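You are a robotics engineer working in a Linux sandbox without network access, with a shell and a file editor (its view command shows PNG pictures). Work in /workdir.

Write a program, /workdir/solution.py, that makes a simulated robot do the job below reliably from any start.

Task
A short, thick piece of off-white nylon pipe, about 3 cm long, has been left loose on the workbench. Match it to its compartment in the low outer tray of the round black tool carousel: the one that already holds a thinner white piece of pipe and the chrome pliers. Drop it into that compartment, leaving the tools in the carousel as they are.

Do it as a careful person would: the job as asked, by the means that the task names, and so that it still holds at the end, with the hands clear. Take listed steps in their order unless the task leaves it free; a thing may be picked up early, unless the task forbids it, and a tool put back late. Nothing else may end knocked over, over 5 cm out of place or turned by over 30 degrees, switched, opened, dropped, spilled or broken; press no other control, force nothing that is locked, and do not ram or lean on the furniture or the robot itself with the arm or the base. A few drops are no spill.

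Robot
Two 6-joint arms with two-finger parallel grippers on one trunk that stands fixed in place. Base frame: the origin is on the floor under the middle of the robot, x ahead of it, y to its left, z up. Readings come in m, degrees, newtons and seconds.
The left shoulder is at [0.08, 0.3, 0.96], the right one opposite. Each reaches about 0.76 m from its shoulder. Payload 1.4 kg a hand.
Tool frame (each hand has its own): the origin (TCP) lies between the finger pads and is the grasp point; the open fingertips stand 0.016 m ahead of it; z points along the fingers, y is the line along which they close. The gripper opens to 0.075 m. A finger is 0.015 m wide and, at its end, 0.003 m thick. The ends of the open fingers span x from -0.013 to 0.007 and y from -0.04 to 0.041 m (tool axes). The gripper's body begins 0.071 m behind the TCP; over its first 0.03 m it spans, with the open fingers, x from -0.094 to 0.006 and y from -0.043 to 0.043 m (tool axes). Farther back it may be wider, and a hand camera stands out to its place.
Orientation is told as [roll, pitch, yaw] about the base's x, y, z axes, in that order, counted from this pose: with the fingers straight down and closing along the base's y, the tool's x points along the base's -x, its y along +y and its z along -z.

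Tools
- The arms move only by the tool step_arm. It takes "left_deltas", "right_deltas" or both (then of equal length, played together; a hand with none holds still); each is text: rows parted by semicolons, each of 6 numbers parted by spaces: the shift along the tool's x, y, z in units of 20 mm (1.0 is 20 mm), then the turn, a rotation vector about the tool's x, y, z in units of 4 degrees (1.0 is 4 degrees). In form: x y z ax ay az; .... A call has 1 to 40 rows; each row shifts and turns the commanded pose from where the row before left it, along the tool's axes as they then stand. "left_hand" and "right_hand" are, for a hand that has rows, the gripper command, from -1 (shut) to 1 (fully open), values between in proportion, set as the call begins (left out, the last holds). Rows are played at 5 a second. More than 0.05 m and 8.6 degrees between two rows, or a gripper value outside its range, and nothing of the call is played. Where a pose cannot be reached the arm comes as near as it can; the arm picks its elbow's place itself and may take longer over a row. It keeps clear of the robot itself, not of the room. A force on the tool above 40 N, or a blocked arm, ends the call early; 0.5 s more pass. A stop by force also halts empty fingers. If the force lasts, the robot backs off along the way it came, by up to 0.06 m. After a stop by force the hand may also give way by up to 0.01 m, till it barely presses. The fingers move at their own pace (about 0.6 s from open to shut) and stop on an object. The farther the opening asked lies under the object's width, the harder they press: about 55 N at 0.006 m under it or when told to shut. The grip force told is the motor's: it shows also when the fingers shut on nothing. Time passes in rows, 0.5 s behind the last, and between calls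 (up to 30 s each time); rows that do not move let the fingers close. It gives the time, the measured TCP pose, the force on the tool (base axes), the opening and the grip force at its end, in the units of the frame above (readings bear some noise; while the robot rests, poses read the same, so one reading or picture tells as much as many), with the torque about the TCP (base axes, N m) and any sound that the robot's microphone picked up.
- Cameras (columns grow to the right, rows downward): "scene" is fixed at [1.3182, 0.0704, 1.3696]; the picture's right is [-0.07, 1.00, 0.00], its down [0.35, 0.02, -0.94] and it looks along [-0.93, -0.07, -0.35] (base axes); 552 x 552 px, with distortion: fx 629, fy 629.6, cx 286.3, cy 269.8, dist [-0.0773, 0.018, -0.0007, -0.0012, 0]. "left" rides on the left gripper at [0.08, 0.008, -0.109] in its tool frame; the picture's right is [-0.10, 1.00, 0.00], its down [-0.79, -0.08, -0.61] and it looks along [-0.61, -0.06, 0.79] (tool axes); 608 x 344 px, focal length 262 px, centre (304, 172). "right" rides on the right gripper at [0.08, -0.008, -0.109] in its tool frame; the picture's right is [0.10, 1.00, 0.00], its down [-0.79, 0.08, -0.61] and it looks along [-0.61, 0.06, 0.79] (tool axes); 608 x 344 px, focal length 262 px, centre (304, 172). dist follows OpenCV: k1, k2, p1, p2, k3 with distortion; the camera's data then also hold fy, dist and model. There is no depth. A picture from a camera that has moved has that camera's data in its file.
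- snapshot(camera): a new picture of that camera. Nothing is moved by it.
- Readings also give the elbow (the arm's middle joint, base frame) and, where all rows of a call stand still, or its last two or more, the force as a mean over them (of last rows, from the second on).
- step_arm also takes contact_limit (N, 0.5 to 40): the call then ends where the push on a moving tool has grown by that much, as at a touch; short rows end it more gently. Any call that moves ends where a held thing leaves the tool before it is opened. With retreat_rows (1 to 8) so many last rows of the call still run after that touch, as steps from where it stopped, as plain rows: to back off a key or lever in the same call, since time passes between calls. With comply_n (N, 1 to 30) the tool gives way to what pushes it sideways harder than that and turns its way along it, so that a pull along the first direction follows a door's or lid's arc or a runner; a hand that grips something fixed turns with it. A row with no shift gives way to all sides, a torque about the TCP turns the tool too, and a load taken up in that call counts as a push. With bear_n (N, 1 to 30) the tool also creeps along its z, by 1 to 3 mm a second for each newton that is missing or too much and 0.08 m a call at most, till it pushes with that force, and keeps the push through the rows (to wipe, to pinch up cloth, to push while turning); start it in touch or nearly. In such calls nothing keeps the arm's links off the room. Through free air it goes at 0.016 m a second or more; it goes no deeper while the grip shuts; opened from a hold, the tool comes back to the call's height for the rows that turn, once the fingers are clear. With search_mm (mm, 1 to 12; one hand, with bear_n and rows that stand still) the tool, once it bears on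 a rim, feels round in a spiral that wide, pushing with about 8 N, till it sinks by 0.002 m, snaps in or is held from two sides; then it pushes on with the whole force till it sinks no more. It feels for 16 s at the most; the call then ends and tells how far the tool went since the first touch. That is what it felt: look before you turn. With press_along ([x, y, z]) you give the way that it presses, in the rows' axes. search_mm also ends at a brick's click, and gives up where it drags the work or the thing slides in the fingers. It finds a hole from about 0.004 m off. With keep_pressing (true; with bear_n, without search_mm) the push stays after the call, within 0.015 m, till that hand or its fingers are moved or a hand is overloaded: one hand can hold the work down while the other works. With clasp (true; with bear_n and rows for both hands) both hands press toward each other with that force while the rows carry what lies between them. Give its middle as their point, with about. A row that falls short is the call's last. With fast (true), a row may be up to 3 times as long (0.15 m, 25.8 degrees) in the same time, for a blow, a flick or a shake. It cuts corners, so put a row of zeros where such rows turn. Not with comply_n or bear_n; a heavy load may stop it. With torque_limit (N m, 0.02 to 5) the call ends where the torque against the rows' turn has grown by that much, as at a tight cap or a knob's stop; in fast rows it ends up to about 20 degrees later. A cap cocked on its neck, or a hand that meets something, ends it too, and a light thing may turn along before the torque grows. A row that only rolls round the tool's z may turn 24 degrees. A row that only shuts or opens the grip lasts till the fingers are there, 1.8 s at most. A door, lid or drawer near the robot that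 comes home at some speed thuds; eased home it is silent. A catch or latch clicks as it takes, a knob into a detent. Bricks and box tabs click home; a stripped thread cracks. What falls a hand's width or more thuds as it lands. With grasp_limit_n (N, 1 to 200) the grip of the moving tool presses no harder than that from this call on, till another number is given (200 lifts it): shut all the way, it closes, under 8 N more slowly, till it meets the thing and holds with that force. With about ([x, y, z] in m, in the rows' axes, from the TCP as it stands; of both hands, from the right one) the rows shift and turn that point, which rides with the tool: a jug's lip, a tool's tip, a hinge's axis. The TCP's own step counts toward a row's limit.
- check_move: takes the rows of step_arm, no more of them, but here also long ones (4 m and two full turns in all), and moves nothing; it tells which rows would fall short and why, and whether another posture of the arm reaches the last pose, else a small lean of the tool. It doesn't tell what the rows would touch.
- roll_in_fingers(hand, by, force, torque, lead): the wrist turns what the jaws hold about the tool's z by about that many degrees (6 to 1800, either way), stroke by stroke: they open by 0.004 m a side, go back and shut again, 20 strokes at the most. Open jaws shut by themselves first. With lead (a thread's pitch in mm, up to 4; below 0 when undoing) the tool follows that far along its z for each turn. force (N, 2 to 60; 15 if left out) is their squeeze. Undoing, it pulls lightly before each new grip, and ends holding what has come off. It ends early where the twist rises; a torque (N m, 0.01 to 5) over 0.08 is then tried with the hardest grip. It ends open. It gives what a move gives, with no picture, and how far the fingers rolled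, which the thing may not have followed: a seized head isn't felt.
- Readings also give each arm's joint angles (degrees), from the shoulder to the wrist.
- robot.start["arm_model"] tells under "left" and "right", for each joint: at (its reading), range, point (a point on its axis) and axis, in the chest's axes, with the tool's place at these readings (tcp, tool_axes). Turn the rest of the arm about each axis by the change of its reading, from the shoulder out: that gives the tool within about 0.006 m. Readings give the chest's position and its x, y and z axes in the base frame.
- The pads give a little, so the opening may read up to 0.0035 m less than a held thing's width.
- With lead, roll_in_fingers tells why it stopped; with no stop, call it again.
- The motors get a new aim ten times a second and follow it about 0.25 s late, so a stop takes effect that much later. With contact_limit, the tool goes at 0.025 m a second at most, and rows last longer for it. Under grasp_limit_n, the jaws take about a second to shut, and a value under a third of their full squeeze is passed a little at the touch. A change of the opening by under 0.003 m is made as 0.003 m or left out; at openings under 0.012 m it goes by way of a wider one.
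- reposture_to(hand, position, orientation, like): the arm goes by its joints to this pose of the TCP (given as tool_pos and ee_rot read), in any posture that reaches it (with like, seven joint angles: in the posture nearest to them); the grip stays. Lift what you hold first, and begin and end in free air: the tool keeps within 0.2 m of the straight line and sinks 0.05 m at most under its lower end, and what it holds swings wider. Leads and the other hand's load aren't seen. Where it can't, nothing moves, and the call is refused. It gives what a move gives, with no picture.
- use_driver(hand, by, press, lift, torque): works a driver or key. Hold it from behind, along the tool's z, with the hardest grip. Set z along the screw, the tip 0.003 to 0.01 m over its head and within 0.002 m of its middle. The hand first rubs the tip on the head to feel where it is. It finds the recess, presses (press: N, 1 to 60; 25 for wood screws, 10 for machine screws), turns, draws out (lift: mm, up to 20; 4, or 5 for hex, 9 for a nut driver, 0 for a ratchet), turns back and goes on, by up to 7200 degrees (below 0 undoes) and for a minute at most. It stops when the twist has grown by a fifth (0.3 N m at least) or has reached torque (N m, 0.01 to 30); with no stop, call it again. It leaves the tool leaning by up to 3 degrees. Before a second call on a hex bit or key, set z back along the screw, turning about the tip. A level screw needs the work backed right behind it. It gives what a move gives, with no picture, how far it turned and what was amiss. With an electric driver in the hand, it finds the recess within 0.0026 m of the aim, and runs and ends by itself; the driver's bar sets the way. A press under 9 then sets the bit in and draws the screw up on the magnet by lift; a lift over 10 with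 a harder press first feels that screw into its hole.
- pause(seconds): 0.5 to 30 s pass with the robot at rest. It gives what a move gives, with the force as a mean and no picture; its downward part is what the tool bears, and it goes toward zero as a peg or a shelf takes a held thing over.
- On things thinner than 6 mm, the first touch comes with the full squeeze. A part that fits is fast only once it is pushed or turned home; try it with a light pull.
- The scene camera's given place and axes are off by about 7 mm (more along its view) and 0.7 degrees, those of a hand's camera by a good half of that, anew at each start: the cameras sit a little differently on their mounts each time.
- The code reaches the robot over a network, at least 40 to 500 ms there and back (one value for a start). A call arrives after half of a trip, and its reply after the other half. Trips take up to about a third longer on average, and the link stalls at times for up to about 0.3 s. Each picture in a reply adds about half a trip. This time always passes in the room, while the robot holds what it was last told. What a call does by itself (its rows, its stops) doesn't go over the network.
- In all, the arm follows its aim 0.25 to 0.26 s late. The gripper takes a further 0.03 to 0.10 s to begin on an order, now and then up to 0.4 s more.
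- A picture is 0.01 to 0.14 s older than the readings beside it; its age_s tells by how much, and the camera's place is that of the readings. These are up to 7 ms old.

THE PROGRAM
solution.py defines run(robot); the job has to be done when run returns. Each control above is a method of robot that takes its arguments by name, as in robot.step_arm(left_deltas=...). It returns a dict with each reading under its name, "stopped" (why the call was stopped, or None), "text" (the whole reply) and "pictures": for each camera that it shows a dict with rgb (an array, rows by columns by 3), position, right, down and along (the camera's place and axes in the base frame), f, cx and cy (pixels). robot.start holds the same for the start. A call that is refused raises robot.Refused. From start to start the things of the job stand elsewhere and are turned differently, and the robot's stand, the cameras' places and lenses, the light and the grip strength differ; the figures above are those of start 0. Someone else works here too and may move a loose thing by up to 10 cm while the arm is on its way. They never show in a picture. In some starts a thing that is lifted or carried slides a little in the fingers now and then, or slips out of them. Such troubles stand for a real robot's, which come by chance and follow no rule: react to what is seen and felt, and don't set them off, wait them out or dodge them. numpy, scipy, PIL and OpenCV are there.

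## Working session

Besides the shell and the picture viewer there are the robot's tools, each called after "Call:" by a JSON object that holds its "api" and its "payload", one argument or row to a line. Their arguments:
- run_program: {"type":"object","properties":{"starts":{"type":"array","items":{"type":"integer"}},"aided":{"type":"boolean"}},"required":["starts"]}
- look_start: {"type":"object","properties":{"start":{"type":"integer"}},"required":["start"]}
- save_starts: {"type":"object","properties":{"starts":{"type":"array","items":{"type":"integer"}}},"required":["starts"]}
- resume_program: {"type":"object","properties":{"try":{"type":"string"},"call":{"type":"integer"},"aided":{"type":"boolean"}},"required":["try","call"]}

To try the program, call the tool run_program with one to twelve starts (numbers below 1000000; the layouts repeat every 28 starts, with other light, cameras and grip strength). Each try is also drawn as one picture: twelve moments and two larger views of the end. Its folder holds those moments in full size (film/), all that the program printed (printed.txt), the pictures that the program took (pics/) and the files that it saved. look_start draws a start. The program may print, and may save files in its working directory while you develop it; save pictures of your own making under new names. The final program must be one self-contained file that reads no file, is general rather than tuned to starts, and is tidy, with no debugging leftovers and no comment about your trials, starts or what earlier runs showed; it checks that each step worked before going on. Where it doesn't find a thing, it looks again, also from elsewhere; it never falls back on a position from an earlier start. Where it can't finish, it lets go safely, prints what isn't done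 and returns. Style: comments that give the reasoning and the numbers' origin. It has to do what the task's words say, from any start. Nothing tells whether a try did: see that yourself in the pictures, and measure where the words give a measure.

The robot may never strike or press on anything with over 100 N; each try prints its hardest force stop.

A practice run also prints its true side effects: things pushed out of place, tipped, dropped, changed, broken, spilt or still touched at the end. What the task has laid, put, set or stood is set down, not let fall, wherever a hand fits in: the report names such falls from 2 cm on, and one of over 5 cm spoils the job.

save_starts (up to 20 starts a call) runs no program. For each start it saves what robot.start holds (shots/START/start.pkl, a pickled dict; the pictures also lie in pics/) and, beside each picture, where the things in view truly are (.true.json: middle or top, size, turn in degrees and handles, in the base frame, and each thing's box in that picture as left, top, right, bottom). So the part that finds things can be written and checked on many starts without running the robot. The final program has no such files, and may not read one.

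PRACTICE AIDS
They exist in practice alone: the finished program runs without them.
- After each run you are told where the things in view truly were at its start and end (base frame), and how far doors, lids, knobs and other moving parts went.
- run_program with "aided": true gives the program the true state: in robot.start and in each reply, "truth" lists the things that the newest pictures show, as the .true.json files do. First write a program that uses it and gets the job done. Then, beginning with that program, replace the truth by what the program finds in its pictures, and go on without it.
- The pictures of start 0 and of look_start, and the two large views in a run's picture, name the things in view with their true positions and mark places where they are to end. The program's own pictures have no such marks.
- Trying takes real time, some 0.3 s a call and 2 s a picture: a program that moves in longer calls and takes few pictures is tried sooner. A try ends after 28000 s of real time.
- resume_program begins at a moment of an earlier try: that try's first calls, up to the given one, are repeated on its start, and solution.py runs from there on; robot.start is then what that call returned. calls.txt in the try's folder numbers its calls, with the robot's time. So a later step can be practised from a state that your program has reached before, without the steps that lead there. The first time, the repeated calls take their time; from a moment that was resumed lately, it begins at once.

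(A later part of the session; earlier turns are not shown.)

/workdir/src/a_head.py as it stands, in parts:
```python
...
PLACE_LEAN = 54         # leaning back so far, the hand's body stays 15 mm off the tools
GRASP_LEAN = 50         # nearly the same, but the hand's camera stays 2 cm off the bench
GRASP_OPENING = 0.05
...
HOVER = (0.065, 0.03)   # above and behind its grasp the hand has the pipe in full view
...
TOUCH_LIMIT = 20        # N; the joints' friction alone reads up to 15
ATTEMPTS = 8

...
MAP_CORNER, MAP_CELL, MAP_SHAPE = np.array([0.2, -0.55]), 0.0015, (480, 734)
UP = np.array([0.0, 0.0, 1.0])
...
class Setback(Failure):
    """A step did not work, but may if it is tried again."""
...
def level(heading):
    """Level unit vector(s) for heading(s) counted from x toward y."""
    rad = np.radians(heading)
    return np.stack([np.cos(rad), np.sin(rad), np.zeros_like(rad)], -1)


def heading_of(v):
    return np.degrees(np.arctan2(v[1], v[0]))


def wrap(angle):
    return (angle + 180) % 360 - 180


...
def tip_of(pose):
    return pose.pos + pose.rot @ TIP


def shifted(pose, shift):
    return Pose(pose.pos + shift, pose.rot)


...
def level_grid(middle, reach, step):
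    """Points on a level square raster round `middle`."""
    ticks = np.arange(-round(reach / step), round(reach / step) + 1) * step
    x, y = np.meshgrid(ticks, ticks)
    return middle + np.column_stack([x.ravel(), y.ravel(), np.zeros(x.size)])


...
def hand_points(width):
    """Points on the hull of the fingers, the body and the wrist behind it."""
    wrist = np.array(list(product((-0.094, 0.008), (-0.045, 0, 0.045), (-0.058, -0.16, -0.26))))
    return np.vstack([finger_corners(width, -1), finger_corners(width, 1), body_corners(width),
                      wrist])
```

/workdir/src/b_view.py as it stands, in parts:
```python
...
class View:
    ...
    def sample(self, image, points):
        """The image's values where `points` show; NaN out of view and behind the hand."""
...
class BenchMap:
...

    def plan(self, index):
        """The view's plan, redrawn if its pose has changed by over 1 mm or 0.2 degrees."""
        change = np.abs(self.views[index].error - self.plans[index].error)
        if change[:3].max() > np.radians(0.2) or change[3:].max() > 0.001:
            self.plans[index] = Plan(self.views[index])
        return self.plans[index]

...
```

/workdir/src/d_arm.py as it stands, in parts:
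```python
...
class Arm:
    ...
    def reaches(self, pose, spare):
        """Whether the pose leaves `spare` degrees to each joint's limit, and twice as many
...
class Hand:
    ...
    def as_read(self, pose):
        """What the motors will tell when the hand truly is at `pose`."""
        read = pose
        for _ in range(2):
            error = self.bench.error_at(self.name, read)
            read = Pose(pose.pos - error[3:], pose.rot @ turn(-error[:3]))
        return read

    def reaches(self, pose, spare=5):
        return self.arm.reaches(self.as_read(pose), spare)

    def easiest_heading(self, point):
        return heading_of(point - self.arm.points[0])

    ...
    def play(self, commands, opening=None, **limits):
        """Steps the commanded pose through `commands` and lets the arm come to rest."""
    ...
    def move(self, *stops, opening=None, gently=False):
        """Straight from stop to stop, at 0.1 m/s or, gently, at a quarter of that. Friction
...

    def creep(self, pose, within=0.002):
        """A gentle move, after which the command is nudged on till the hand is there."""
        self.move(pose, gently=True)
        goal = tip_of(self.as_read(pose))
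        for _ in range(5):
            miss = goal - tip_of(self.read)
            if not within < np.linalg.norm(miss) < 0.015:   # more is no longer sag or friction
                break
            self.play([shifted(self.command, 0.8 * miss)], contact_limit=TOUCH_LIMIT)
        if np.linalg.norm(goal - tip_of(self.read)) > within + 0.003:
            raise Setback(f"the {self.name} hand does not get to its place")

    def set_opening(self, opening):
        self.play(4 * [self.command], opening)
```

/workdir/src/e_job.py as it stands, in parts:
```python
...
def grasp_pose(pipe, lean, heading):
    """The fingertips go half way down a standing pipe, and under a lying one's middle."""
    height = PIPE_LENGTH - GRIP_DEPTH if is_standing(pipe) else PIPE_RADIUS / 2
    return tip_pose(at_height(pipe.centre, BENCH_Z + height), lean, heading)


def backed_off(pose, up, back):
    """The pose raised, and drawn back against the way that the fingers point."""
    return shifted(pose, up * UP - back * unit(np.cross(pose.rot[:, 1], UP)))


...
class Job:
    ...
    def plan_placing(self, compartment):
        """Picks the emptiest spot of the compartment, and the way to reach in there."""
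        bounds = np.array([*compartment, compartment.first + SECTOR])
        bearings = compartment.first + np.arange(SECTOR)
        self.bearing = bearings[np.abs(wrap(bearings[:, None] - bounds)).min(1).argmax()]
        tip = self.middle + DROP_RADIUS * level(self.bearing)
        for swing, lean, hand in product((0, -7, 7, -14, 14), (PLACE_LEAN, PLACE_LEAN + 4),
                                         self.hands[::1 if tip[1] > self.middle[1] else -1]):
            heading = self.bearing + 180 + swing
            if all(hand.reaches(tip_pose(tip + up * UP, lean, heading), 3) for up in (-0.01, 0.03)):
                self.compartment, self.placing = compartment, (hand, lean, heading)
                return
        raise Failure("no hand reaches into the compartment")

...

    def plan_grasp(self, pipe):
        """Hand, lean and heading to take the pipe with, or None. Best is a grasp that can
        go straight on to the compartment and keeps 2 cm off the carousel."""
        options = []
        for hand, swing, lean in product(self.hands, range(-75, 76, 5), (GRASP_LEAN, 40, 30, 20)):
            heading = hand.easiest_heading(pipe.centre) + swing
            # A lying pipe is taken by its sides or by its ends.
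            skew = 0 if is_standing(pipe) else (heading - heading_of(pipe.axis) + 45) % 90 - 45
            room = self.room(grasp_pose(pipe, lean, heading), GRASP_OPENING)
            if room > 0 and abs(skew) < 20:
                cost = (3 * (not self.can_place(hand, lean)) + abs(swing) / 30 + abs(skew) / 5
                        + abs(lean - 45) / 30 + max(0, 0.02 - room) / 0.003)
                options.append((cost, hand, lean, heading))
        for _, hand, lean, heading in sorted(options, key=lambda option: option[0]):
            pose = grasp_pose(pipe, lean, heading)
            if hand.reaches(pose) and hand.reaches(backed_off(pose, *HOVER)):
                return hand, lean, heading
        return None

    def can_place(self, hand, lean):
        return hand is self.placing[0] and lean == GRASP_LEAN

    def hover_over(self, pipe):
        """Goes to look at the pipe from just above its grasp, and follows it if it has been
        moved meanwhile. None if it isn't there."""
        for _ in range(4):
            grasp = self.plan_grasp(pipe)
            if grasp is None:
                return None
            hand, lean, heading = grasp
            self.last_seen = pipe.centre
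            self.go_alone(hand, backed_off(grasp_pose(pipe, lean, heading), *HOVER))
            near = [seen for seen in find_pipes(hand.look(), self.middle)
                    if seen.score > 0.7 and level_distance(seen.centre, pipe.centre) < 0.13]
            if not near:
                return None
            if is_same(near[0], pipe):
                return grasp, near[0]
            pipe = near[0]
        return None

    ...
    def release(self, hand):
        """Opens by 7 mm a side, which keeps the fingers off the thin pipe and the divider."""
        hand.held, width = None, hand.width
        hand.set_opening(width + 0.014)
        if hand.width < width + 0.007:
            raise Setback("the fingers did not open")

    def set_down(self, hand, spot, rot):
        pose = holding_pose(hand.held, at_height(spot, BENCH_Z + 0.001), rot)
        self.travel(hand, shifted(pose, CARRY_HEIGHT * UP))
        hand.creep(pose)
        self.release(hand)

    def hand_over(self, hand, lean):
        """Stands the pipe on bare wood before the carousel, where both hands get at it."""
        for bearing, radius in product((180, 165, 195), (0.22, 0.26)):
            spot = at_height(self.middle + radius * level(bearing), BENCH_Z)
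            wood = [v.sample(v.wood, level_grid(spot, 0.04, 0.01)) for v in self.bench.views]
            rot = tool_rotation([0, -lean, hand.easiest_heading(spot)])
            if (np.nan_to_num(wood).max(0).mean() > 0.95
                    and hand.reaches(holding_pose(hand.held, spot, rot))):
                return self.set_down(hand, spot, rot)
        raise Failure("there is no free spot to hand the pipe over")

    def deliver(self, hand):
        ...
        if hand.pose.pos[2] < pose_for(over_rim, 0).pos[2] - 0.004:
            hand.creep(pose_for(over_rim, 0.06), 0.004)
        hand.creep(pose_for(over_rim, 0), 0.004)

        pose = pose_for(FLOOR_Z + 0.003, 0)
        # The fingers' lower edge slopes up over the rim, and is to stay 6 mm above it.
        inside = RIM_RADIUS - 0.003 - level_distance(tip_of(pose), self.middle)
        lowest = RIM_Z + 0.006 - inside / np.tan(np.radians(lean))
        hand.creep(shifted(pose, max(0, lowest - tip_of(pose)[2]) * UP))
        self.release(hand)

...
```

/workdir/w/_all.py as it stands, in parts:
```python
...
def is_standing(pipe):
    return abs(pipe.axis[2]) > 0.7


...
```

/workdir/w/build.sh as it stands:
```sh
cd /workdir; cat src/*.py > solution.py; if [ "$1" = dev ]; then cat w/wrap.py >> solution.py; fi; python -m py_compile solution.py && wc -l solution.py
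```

View /workdir/w/z.png

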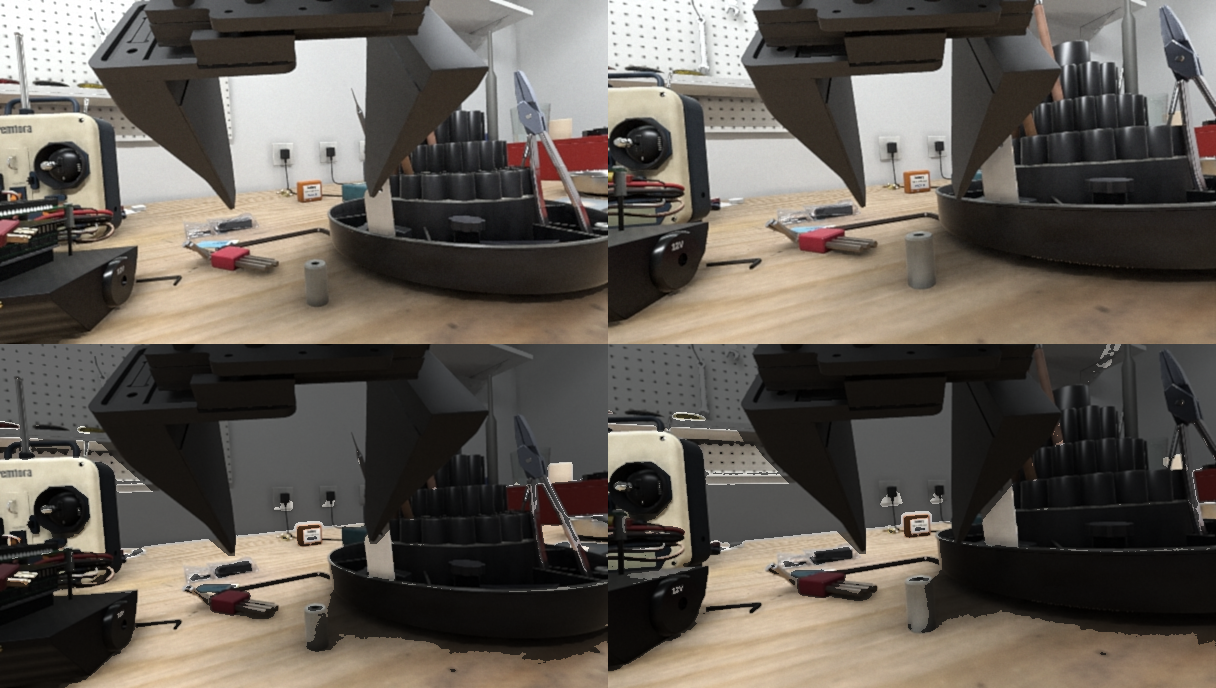

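```bash
cd /workdir && python - <<'E'
p='src/d_arm.py';s=open(p).read()
a=s.index("    def creep(self");b=s.index("    def set_opening")
s=s[:a]+'''    def creep(self, pose, within=0.002, at_worst=0.007):
        """A gentle move, after which the command is nudged on till the hand is there. Not
        so along the arm's reach: a stretched arm answers that by bobbing up and down."""
        self.move(pose, gently=True)
        goal, reach = tip_of(self.as_read(pose)), level(self.easiest_heading(pose.pos))
        for _ in range(4):
            miss = goal - tip_of(self.read)
            miss -= (miss @ reach) * reach
            if not within < np.linalg.norm(miss) < 0.015:   # more is no longer sag or friction
                break
            self.play(2 * [shifted(self.command, 0.7 * miss)], contact_limit=TOUCH_LIMIT)
        if np.linalg.norm(goal - tip_of(self.read)) > at_worst:
            raise Setback(f"the {self.name} hand does not get to its place")

'''+s[b:]
open(p,'w').write(s)
p='src/b_view.py';s=open(p).read()
s=s.replace('''    def plan(self, index):''','''    def bare_share(self, points):
        """The share of the points that lie over what some view has shown as bare wood."""
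        cells = np.round((points[:, :2] - MAP_CORNER) / MAP_CELL).astype(int)
        rows, cols = np.clip(cells, 0, np.array(MAP_SHAPE) - 1).T
        return np.any([plan.valid[rows, cols] for plan in self.plans], 0).mean()

    def plan(self, index):''')
open(p,'w').write(s)
p='src/e_job.py';s=open(p).read()
s=s.replace('''            wood = [v.sample(v.wood, level_grid(spot, 0.04, 0.01)) for v in self.bench.views]
''','').replace("np.nan_to_num(wood).max(0).mean() > 0.95","self.bench.bare_share(level_grid(spot, 0.04, 0.01)) > 0.9")
s=s.replace('''        self.bearing = bearings[np.abs(wrap(bearings[:, None] - bounds)).min(1).argmax()]
''','''        # The thin pipe gets the wider berth, out of the thick one's reach should that topple.
        gaps = np.abs(wrap(bearings[:, None] - bounds)) / [1, 1.5, 1.5, 1]
        self.bearing = bearings[gaps.min(1).argmax()]
''')
a=s.index("    def plan_grasp");b=s.index("    def hover_over")
s=s[:a]+'''    def plan_grasp(self, pipe):
        """Hand, lean and heading to take the pipe with, or None. Best is a grasp that can
        go straight on to the compartment, over bare wood and 2 cm off the carousel."""
        leans = (20, 30, 40, GRASP_LEAN, PLACE_LEAN) if is_standing(pipe) else (20, 35, GRASP_LEAN)
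        options = []
        for hand, swing, lean in product(self.hands, range(-75, 76, 5), leans):
            heading = hand.easiest_heading(pipe.centre) + swing
            pose = grasp_pose(pipe, lean, heading)
            # A lying pipe is taken by its sides or by its ends.
            skew = 0 if is_standing(pipe) else (heading - heading_of(pipe.axis) + 45) % 90 - 45
            room = self.room(pose, GRASP_OPENING)
            if room > 0 and abs(skew) < 20:
                bare = self.bench.bare_share(pose.pos + hand_points(GRASP_OPENING) @ pose.rot.T)
                cost = (3 * (not self.can_place(hand, lean)) + max(0, 0.02 - room) / 0.003
                        + 4 * (1 - bare) + abs(swing) / 30 + abs(skew) / 5 + abs(lean - 45) / 30
                        + 4 * (lean > GRASP_LEAN))   # only for its longer reach
                options.append((cost, hand, lean, heading, pose))
        options.sort(key=lambda option: option[0])
        for spare, (_, hand, lean, heading, pose) in product((6, 2), options):
            if hand.reaches(pose, spare) and hand.reaches(backed_off(pose, *HOVER), spare):
                return hand, lean, heading
        return None

    def can_place(self, hand, lean):
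        return hand is self.placing[0] and lean >= GRASP_LEAN

'''+s[b:]
s=s.replace('''        hand.creep(pose)
        self.release(hand)''','''        hand.creep(pose, at_worst=EARLY_LANDING)
        self.release(hand)''').replace("max(0, lowest - tip_of(pose)[2]) * UP))","max(0, lowest - tip_of(pose)[2]) * UP), at_worst=EARLY_LANDING)")
open(p,'w').write(s)
p='src/a_head.py';s=open(p).read()
s=s.replace("ATTEMPTS = 8","EARLY_LANDING = 0.012   # a pipe that has slid in the fingers touches down so much sooner\nATTEMPTS = 10")
open(p,'w').write(s)
E
sh w/build.sh dev
```

```text
1269 solution.py
```

Call:
{"api": "run_program", "payload": {
  "starts": [3,5,7,8,9,10,11,12],
  "aided": true
}}

```text
start 3: the program ran to its end; ended at 73 s after 36 calls; force stops 0; side effects: none; picture: runs/009_start3/film.png
truly, at the start (base frame, m): thick nylon spacer middle [0.377, 0.126, 0.863], turned -29.0 degrees; carousel front pocket top [0.568, -0.107, 0.863], turned -145.0 degrees; deck hatch plate middle [0.65, -0.36, 0.853], turned -90.0 degrees; tray power lead middle [0.662, 0.305, 0.921], turned to 0.0 degrees (shut 0.0, open -25.0); steel probe middle [0.585, -0.074, 0.947], turned 117.0 degrees; chrome flat-nose pliers middle [0.563, -0.056, 0.939], turned -87.0 degrees; flat-nose pliers handle middle [0.571, -0.056, 0.937], turned to -0.0 degrees (shut 0.0, open 28.0); flat precision screwdriver middle [0.647, -0.126, 0.96], turned 115.0 degrees; notched glue spreader middle [0.617, 0.066, 0.899], turned -163.0 degrees; round file middle [0.602, -0.055, 0.993], turned 115.0 degrees; steel parts dish middle [0.65, -0.53, 0.871], turned -90.0 degrees; thin hex key middle [0.722, 0.223, 0.851], turned -90.0 degrees; wedge gauge middle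 [0.569, -0.003, 0.882], turned -65.0 degrees; small steel hex key middle [0.709, 0.167, 0.866], turned -54.0 degrees; mini tube cutter middle [0.642, 0.042, 0.875], turned -65.0 degrees; medium steel hex key middle [0.713, 0.166, 0.867], turned -54.0 degrees
truly, at the end (base frame, m): thick nylon spacer middle [0.577, -0.117, 0.876], turned -46.0 degrees; carousel front pocket top [0.568, -0.107, 0.863], turned -145.0 degrees; vice jaw middle [0.33, -0.62, 0.92], slid to 0.0 (shut 0.0, open 0.08); tray power lead middle [0.662, 0.305, 0.921], turned to 0.0 degrees (shut 0.0, open -25.0); deck hatch plate middle [0.65, -0.36, 0.853], turned -90.0 degrees; rudder servo wheel middle [0.708, 0.343, 0.954], turned to 0.0 degrees (shut 0.0, open 45.0); steel parts dish middle [0.65, -0.53, 0.871], turned -90.0 degrees; thin nylon spacer middle [0.543, -0.084, 0.875], turned -90.0 degrees; steel probe middle [0.585, -0.074, 0.947], turned 117.0 degrees; chrome flat-nose pliers middle [0.563, -0.057, 0.939], turned -87.0 degrees; plane servo wheel middle [0.732, 0.357, 0.953], turned to -0.0 degrees (shut 0.0, open 45.0); flat-nose pliers handle middle [0.571, -0.056, 0.937], turned to -0.0 degrees (shut 0.0, open 28.0); flat precision screwdriver middle [0.647, -0.126, 0.96], turned 115.0 degrees; round file middle [0.602, -0.055, 0.993], turned 115.0 degrees; rudder push rod middle [0.746, 0.484, 0.959], slid to -0.0 (shut 0.0, open 0.007); submarine drive tray middle [0.743, 0.412, 0.912], turned -90.0 degrees
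truly, parts that move: tray power lead turns from 0 (shut) to -25 (open) degrees: 0 at the start, 0 to 0 on the way, 0 at the end; flat-nose pliers handle turns from 0 (shut) to 28 (open) degrees: -0 at the start, -0 to -0 on the way, -0 at the end; tool carousel turns from 0 (shut) to 360 (open) degrees: 0 at the start, 0 to 0 on the way, 0 at the end; rudder servo wheel turns from 0 (shut) to 45 (open) degrees: 0 at the start, 0 to 0 on the way, 0 at the end; plane servo wheel turns from 0 (shut) to 45 (open) degrees: -0 at the start, -0 to -0 on the way, -0 at the end; rudder push rod slides from 0 (shut) to 7 (open) mm: -0 at the start, -0 to -0 on the way, -0 at the end; vice jaw slides from 0 (shut) to 80 (open) mm: 0 at the start, 0 to 0 on the way, 0 at the end
Done: the thick pipe is in the compartment with the thin pipe and the pliers.

start 5: the program ran to its end; ended at 85 s after 42 calls; force stops 0; side effects: none; picture: runs/009_start5/film.png
truly, at the start (base frame, m): thick nylon spacer middle [0.496, 0.047, 0.863], turned 136.0 degrees; carousel front pocket top [0.668, -0.107, 0.863], turned -145.0 degrees; thin nylon spacer middle [0.643, -0.084, 0.875], turned -90.0 degrees; deck hatch plate middle [0.75, -0.36, 0.853], turned -90.0 degrees; tray power lead middle [0.762, 0.305, 0.921], turned to 0.0 degrees (shut 0.0, open -25.0); chrome flat-nose pliers middle [0.663, -0.056, 0.939], turned -87.0 degrees; steel probe middle [0.685, -0.074, 0.947], turned 117.0 degrees; flat-nose pliers handle middle [0.671, -0.056, 0.937], turned to -0.0 degrees (shut 0.0, open 28.0); notched glue spreader middle [0.717, 0.066, 0.899], turned -163.0 degrees; flat precision screwdriver middle [0.747, -0.126, 0.96], turned 115.0 degrees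; wedge gauge middle [0.669, -0.003, 0.882], turned -65.0 degrees; round file middle [0.702, -0.055, 0.993], turned 115.0 degrees; steel parts dish middle [0.75, -0.53, 0.871], turned -90.0 degrees; mini tube cutter middle [0.742, 0.042, 0.875], turned -65.0 degrees; flux brush middle [0.728, 0.034, 0.969], turned 115.0 degrees; tool carousel middle [0.75, -0.05, 0.894], turned to 0.0 degrees (shut 0.0, open 360.0)
truly, at the end (base frame, m): thick nylon spacer middle [0.678, -0.117, 0.876], turned 135.0 degrees; carousel front pocket top [0.668, -0.107, 0.863], turned -145.0 degrees; vice screw bar middle [0.355, -0.62, 0.896], turned to 0.0 degrees (shut 0.0, open 200.0); vice jaw middle [0.43, -0.62, 0.92], slid to 0.0 (shut 0.0, open 0.08)
truly, parts that move: tray power lead turns from 0 (shut) to -25 (open) degrees: 0 at the start, 0 to 0 on the way, 0 at the end; flat-nose pliers handle turns from 0 (shut) to 28 (open) degrees: -0 at the start, -0 to -0 on the way, -0 at the end; tool carousel turns from 0 (shut) to 360 (open) degrees: 0 at the start, 0 to 0 on the way, 0 at the end; vice screw bar turns from 0 (shut) to 200 (open) degrees: 0 at the start, 0 to 0 on the way, 0 at the end; vice jaw slides from 0 (shut) to 80 (open) mm: 0 at the start, 0 to 0 on the way, 0 at the end
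Trying again: the pipe is no longer under the hand.
Done: the thick pipe is in the compartment with the thin pipe and the pliers.

start 7: the program ran to its end; ended at 71 s after 34 calls; force stops 0; side effects: none; picture: runs/009_start7/film.png
truly, at the start (base frame, m): thick nylon spacer middle [0.514, 0.04, 0.863], turned 32.0 degrees; carousel front pocket top [0.668, -0.107, 0.863], turned -145.0 degrees; deck hatch plate middle [0.75, -0.36, 0.853], turned -90.0 degrees; flat-nose pliers handle middle [0.671, -0.056, 0.937], turned to -0.0 degrees (shut 0.0, open 28.0); flat precision screwdriver middle [0.747, -0.126, 0.96], turned 115.0 degrees; round file middle [0.702, -0.055, 0.993], turned 115.0 degrees; steel parts dish middle [0.75, -0.53, 0.871], turned -90.0 degrees; flux brush middle [0.728, 0.034, 0.969], turned 115.0 degrees; tool carousel middle [0.75, -0.05, 0.894], turned to 0.0 degrees (shut 0.0, open 360.0); wooden dowel middle [0.735, 0.025, 0.962], turned 114.0 degrees
truly, at the end (base frame, m): thick nylon spacer middle [0.676, -0.118, 0.876], turned 37.0 degrees; carousel front pocket top [0.668, -0.107, 0.863], turned -145.0 degrees; vice screw bar middle [0.355, -0.62, 0.896], turned to 0.0 degrees (shut 0.0, open 200.0); vice jaw middle [0.43, -0.62, 0.92], slid to 0.0 (shut 0.0, open 0.08); tray power lead middle [0.762, 0.305, 0.921], turned to 0.0 degrees (shut 0.0, open -25.0)
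truly, parts that move: flat-nose pliers handle turns from 0 (shut) to 28 (open) degrees: -0 at the start, -0 to -0 on the way, -0 at the end; tool carousel turns from 0 (shut) to 360 (open) degrees: 0 at the start, 0 to 0 on the way, 0 at the end; tray power lead turns from 0 (shut) to -25 (open) degrees: 0 at the start, 0 to 0 on the way, 0 at the end; vice screw bar turns from 0 (shut) to 200 (open) degrees: 0 at the start, 0 to 0 on the way, 0 at the end; vice jaw slides from 0 (shut) to 80 (open) mm: 0 at the start, 0 to 0 on the way, 0 at the end
Done: the thick pipe is in the compartment with the thin pipe and the pliers.

start 8: the program ran to its end; ended at 70 s after 34 calls; force stops 0; side effects: none; picture: runs/009_start8/film.png
truly, at the start (base frame, m): thick nylon spacer middle [0.589, -0.055, 0.863], turned -87.0 degrees; carousel front pocket top [0.668, -0.157, 0.863], turned -145.0 degrees; thin nylon spacer middle [0.643, -0.134, 0.875], turned -90.0 degrees; chrome flat-nose pliers middle [0.663, -0.106, 0.939], turned -87.0 degrees; flat-nose pliers handle middle [0.671, -0.106, 0.937], turned to -0.0 degrees (shut 0.0, open 28.0); steel probe middle [0.685, -0.124, 0.947], turned 117.0 degrees; round file middle [0.702, -0.105, 0.993], turned 115.0 degrees; flat precision screwdriver middle [0.747, -0.176, 0.96], turned 115.0 degrees; tool carousel middle [0.75, -0.1, 0.894], turned to 0.0 degrees (shut 0.0, open 360.0); hull end cap middle [0.735, 0.55, 0.858], turned -90.0 degrees; detail brush middle [0.732, -0.054, 0.997], turned 115.0 degrees; notched glue spreader middle [0.717, 0.016, 0.899], turned -163.0 degrees; cross precision screwdriver middle [0.805, -0.153, 0.96], turned 116.0 degrees; wooden dowel middle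 [0.735, -0.025, 0.962], turned 114.0 degrees; flux brush middle [0.728, -0.016, 0.969], turned 115.0 degrees
truly, at the end (base frame, m): thick nylon spacer middle [0.677, -0.169, 0.876], turned -61.0 degrees; carousel front pocket top [0.668, -0.157, 0.863], turned -145.0 degrees; vice screw bar middle [0.355, -0.67, 0.896], turned to 0.0 degrees (shut 0.0, open 200.0); vice jaw middle [0.43, -0.67, 0.92], slid to 0.0 (shut 0.0, open 0.08); thin nylon spacer middle [0.643, -0.134, 0.875], turned -90.0 degrees; chrome flat-nose pliers middle [0.663, -0.106, 0.939], turned -87.0 degrees; steel probe middle [0.685, -0.124, 0.947], turned 117.0 degrees; flat-nose pliers handle middle [0.671, -0.106, 0.937], turned to -0.0 degrees (shut 0.0, open 28.0)
truly, parts that move: flat-nose pliers handle turns from 0 (shut) to 28 (open) degrees: -0 at the start, -0 to -0 on the way, -0 at the end; tool carousel turns from 0 (shut) to 360 (open) degrees: 0 at the start, 0 to 0 on the way, 0 at the end; tray power lead turns from 0 (shut) to -25 (open) degrees: 0 at the start, 0 to 0 on the way, 0 at the end; vice screw bar turns from 0 (shut) to 200 (open) degrees: 0 at the start, 0 to 0 on the way, 0 at the end; vice jaw slides from 0 (shut) to 80 (open) mm: 0 at the start, 0 to 0 on the way, 0 at the end
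Done: the thick pipe is in the compartment with the thin pipe and the pliers.

start 9: the program ran to its end; ended at 75 s after 36 calls; force stops 0; side effects: none; picture: runs/009_start9/film.png
truly, at the start (base frame, m): thick nylon spacer middle [0.54, 0.108, 0.863], turned 41.0 degrees; carousel front pocket top [0.618, -0.107, 0.863], turned -145.0 degrees; deck hatch plate middle [0.7, -0.36, 0.853], turned -90.0 degrees; tray power lead middle [0.712, 0.305, 0.921], turned to 0.0 degrees (shut 0.0, open -25.0); chrome flat-nose pliers middle [0.613, -0.056, 0.939], turned -87.0 degrees; steel probe middle [0.635, -0.074, 0.947], turned 117.0 degrees; flat-nose pliers handle middle [0.621, -0.056, 0.937], turned to -0.0 degrees (shut 0.0, open 28.0); flat precision screwdriver middle [0.697, -0.126, 0.96], turned 115.0 degrees; notched glue spreader middle [0.667, 0.066, 0.899], turned -163.0 degrees; round file middle [0.652, -0.055, 0.993], turned 115.0 degrees; wedge gauge middle [0.619, -0.003, 0.882], turned -65.0 degrees; steel parts dish middle [0.7, -0.53, 0.871], turned -90.0 degrees; thin hex key middle [0.772, 0.223, 0.851], turned -90.0 degrees; mini tube cutter middle [0.692, 0.042, 0.875], turned -65.0 degrees; tool carousel middle [0.7, -0.05, 0.894], turned to 0.0 degrees (shut 0.0, open 360.0); flux brush middle [0.678, 0.034, 0.969], turned 115.0 degrees
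truly, at the end (base frame, m): thick nylon spacer middle [0.628, -0.116, 0.876], turned 45.0 degrees; carousel front pocket top [0.618, -0.107, 0.863], turned -145.0 degrees; vice jaw middle [0.38, -0.62, 0.92], slid to 0.0 (shut 0.0, open 0.08); tray power lead middle [0.712, 0.305, 0.921], turned to 0.0 degrees (shut 0.0, open -25.0); deck hatch plate middle [0.7, -0.36, 0.853], turned -90.0 degrees; steel parts dish middle [0.7, -0.53, 0.871], turned -90.0 degrees; steel probe middle [0.635, -0.074, 0.947], turned 117.0 degrees; chrome flat-nose pliers middle [0.613, -0.056, 0.939], turned -87.0 degrees; rudder servo wheel middle [0.758, 0.343, 0.954], turned to 0.0 degrees (shut 0.0, open 45.0); flat-nose pliers handle middle [0.621, -0.056, 0.937], turned to -0.0 degrees (shut 0.0, open 28.0); hull end cap middle [0.685, 0.6, 0.858], turned -90.0 degrees
truly, parts that move: tray power lead turns from 0 (shut) to -25 (open) degrees: 0 at the start, 0 to 0 on the way, 0 at the end; flat-nose pliers handle turns from 0 (shut) to 28 (open) degrees: -0 at the start, -0 to -0 on the way, -0 at the end; tool carousel turns from 0 (shut) to 360 (open) degrees: 0 at the start, 0 to 0 on the way, 0 at the end; rudder servo wheel turns from 0 (shut) to 45 (open) degrees: 0 at the start, 0 to 0 on the way, 0 at the end; vice jaw slides from 0 (shut) to 80 (open) mm: 0 at the start, 0 to 0 on the way, 0 at the end
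Done: the thick pipe is in the compartment with the thin pipe and the pliers.

start 10: the program ran to its end; ended at 66 s after 32 calls; force stops 0; side effects: none; picture: runs/009_start10/film.png
truly, at the start (base frame, m): thick nylon spacer middle [0.418, -0.02, 0.863], turned -39.0 degrees; carousel front pocket top [0.568, -0.157, 0.863], turned -145.0 degrees; thin nylon spacer middle [0.543, -0.134, 0.875], turned -90.0 degrees; chrome flat-nose pliers middle [0.563, -0.106, 0.939], turned -87.0 degrees; steel probe middle [0.585, -0.124, 0.947], turned 117.0 degrees; flat-nose pliers handle middle [0.571, -0.106, 0.937], turned to -0.0 degrees (shut 0.0, open 28.0); tray power lead middle [0.662, 0.255, 0.921], turned to 0.0 degrees (shut 0.0, open -25.0); deck hatch plate middle [0.65, -0.41, 0.853], turned -90.0 degrees; flat precision screwdriver middle [0.647, -0.176, 0.96], turned 115.0 degrees; round file middle [0.602, -0.105, 0.993], turned 115.0 degrees; wedge gauge middle [0.569, -0.053, 0.882], turned -65.0 degrees; rudder servo wheel middle [0.708, 0.293, 0.954], turned to 0.0 degrees (shut 0.0, open 45.0); tool carousel middle [0.65, -0.1, 0.894], turned to 0.0 degrees (shut 0.0, open 360.0); plane servo wheel middle [0.732, 0.307, 0.953], turned to -0.0 degrees (shut 0.0, open 45.0); cross precision screwdriver middle [0.705, -0.153, 0.96], turned 116.0 degrees; hull end cap middle [0.635, 0.55, 0.858], turned -90.0 degrees
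truly, at the end (base frame, m): thick nylon spacer middle [0.577, -0.167, 0.876], turned -35.0 degrees; carousel front pocket top [0.568, -0.157, 0.863], turned -145.0 degrees; thin nylon spacer middle [0.543, -0.134, 0.875], turned -90.0 degrees; deck hatch plate middle [0.65, -0.41, 0.853], turned -90.0 degrees; steel probe middle [0.585, -0.124, 0.947], turned 117.0 degrees; chrome flat-nose pliers middle [0.563, -0.106, 0.939], turned -87.0 degrees; tray power lead middle [0.662, 0.255, 0.921], turned to 0.0 degrees (shut 0.0, open -25.0); flat-nose pliers handle middle [0.571, -0.106, 0.937], turned to -0.0 degrees (shut 0.0, open 28.0); hull end cap middle [0.635, 0.55, 0.858], turned -90.0 degrees; round file middle [0.602, -0.105, 0.993], turned 115.0 degrees; flat precision screwdriver middle [0.647, -0.176, 0.96], turned 115.0 degrees; rudder servo wheel middle [0.708, 0.293, 0.954], turned to 0.0 degrees (shut 0.0, open 45.0); steel parts dish middle [0.65, -0.58, 0.871], turned -90.0 degrees; plane servo wheel middle [0.732, 0.307, 0.953], turned to -0.0 degrees (shut 0.0, open 45.0); rudder push rod middle [0.746, 0.434, 0.959], slid to -0.0 (shut 0.0, open 0.007); submarine drive tray middle [0.743, 0.362, 0.912], turned -90.0 degrees
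truly, parts that move: flat-nose pliers handle turns from 0 (shut) to 28 (open) degrees: -0 at the start, -0 to -0 on the way, -0 at the end; tray power lead turns from 0 (shut) to -25 (open) degrees: 0 at the start, 0 to 0 on the way, 0 at the end; rudder servo wheel turns from 0 (shut) to 45 (open) degrees: 0 at the start, 0 to 0 on the way, 0 at the end; tool carousel turns from 0 (shut) to 360 (open) degrees: 0 at the start, 0 to 0 on the way, 0 at the end; plane servo wheel turns from 0 (shut) to 45 (open) degrees: -0 at the start, -0 to -0 on the way, -0 at the end; rudder push rod slides from 0 (shut) to 7 (open) mm: -0 at the start, -0 to -0 on the way, -0 at the end
Done: the thick pipe is in the compartment with the thin pipe and the pliers.

start 11: the program ran to its end; ended at 121 s after 41 calls; force stops 0; side effects: none; picture: runs/009_start11/film.png
truly, at the start (base frame, m): thick nylon spacer middle [0.461, -0.022, 0.863], turned -130.0 degrees; carousel front pocket top [0.568, -0.157, 0.863], turned -145.0 degrees; thin nylon spacer middle [0.543, -0.134, 0.875], turned -90.0 degrees; chrome flat-nose pliers middle [0.563, -0.106, 0.939], turned -87.0 degrees; steel probe middle [0.585, -0.124, 0.947], turned 117.0 degrees; flat-nose pliers handle middle [0.571, -0.106, 0.937], turned to -0.0 degrees (shut 0.0, open 28.0); tray power lead middle [0.662, 0.255, 0.921], turned to 0.0 degrees (shut 0.0, open -25.0); deck hatch plate middle [0.65, -0.41, 0.853], turned -90.0 degrees; flat precision screwdriver middle [0.647, -0.176, 0.96], turned 115.0 degrees; round file middle [0.602, -0.105, 0.993], turned 115.0 degrees; wedge gauge middle [0.569, -0.053, 0.882], turned -65.0 degrees; rudder servo wheel middle [0.708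, 0.293, 0.954], turned to 0.0 degrees (shut 0.0, open 45.0); tool carousel middle [0.65, -0.1, 0.894], turned to 0.0 degrees (shut 0.0, open 360.0); plane servo wheel middle [0.732, 0.307, 0.953], turned to -0.0 degrees (shut 0.0, open 45.0); hull end cap middle [0.635, 0.55, 0.858], turned -90.0 degrees; cross precision screwdriver middle [0.705, -0.153, 0.96], turned 116.0 degrees
truly, at the end (base frame, m): thick nylon spacer middle [0.461, -0.022, 0.863], turned -130.0 degrees; carousel front pocket top [0.568, -0.157, 0.863], turned -145.0 degrees; thin nylon spacer middle [0.543, -0.134, 0.875], turned -90.0 degrees; steel probe middle [0.585, -0.124, 0.947], turned 117.0 degrees; chrome flat-nose pliers middle [0.563, -0.106, 0.939], turned -87.0 degrees; deck hatch plate middle [0.65, -0.41, 0.853], turned -90.0 degrees; tray power lead middle [0.662, 0.255, 0.921], turned to 0.0 degrees (shut 0.0, open -25.0); flat-nose pliers handle middle [0.571, -0.106, 0.937], turned to -0.0 degrees (shut 0.0, open 28.0); round file middle [0.602, -0.105, 0.993], turned 115.0 degrees; flat precision screwdriver middle [0.647, -0.176, 0.96], turned 115.0 degrees; hull end cap middle [0.635, 0.55, 0.858], turned -90.0 degrees; rudder servo wheel middle [0.708, 0.293, 0.954], turned to 0.0 degrees (shut 0.0, open 45.0); plane servo wheel middle [0.732, 0.307, 0.953], turned to -0.0 degrees (shut 0.0, open 45.0); steel parts dish middle [0.65, -0.58, 0.871], turned -90.0 degrees; rudder push rod middle [0.746, 0.434, 0.959], slid to -0.0 (shut 0.0, open 0.007); wedge gauge middle [0.569, -0.053, 0.882], turned -65.0 degrees
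truly, parts that move: flat-nose pliers handle turns from 0 (shut) to 28 (open) degrees: -0 at the start, -0 to -0 on the way, -0 at the end; tray power lead turns from 0 (shut) to -25 (open) degrees: 0 at the start, 0 to 0 on the way, 0 at the end; rudder servo wheel turns from 0 (shut) to 45 (open) degrees: 0 at the start, 0 to 0 on the way, 0 at the end; tool carousel turns from 0 (shut) to 360 (open) degrees: 0 at the start, 0 to 0 on the way, 0 at the end; plane servo wheel turns from 0 (shut) to 45 (open) degrees: -0 at the start, -0 to -0 on the way, -0 at the end; rudder push rod slides from 0 (shut) to 7 (open) mm: -0 at the start, -0 to -0 on the way, -0 at the end
Not done: the thick pipe does not show in its compartment; the pipe is nowhere to be seen within reach.

start 12: the program ran to its end; ended at 72 s after 36 calls; force stops 0; side effects: none; picture: runs/009_start12/film.png
truly, at the start (base frame, m): thick nylon spacer middle [0.523, 0.114, 0.863], turned -59.0 degrees; carousel front pocket top [0.618, -0.057, 0.863], turned -145.0 degrees; vice screw bar middle [0.305, -0.57, 0.896], turned to 0.0 degrees (shut 0.0, open 200.0); deck hatch plate middle [0.7, -0.31, 0.853], turned -90.0 degrees; tray power lead middle [0.712, 0.355, 0.921], turned to 0.0 degrees (shut 0.0, open -25.0); notched glue spreader middle [0.667, 0.116, 0.899], turned -163.0 degrees; steel parts dish middle [0.7, -0.48, 0.871], turned -90.0 degrees; mini tube cutter middle [0.692, 0.092, 0.875], turned -65.0 degrees; flux brush middle [0.678, 0.084, 0.969], turned 115.0 degrees; steel probe middle [0.635, -0.024, 0.947], turned 117.0 degrees; wooden dowel middle [0.685, 0.075, 0.962], turned 114.0 degrees; thin hex key middle [0.772, 0.273, 0.851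], turned -90.0 degrees; small steel hex key middle [0.759, 0.217, 0.866], turned -54.0 degrees; flat precision screwdriver middle [0.697, -0.076, 0.96], turned 115.0 degrees; medium steel hex key middle [0.763, 0.216, 0.867], turned -54.0 degrees; hex key holder middle [0.778, 0.211, 0.857], turned -54.0 degrees
truly, at the end (base frame, m): thick nylon spacer middle [0.628, -0.066, 0.876], turned -60.0 degrees; carousel front pocket top [0.618, -0.057, 0.863], turned -145.0 degrees; vice jaw middle [0.38, -0.57, 0.92], slid to 0.0 (shut 0.0, open 0.08); vice screw bar middle [0.305, -0.57, 0.896], turned to 0.0 degrees (shut 0.0, open 200.0); tray power lead middle [0.712, 0.355, 0.921], turned to 0.0 degrees (shut 0.0, open -25.0); deck hatch plate middle [0.7, -0.31, 0.853], turned -90.0 degrees; steel parts dish middle [0.7, -0.48, 0.871], turned -90.0 degrees; rudder servo wheel middle [0.758, 0.393, 0.954], turned to 0.0 degrees (shut 0.0, open 45.0); notched glue spreader middle [0.667, 0.116, 0.899], turned -163.0 degrees
truly, parts that move: vice screw bar turns from 0 (shut) to 200 (open) degrees: 0 at the start, 0 to 0 on the way, 0 at the end; tray power lead turns from 0 (shut) to -25 (open) degrees: 0 at the start, 0 to 0 on the way, 0 at the end; flat-nose pliers handle turns from 0 (shut) to 28 (open) degrees: -0 at the start, -0 to -0 on the way, -0 at the end; tool carousel turns from 0 (shut) to 360 (open) degrees: 0 at the start, 0 to 0 on the way, 0 at the end; rudder servo wheel turns from 0 (shut) to 45 (open) degrees: 0 at the start, 0 to 0 on the way, 0 at the end; vice jaw slides from 0 (shut) to 80 (open) mm: 0 at the start, 0 to 0 on the way, 0 at the end
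Done: the thick pipe is in the compartment with the thin pipe and the pliers.
```

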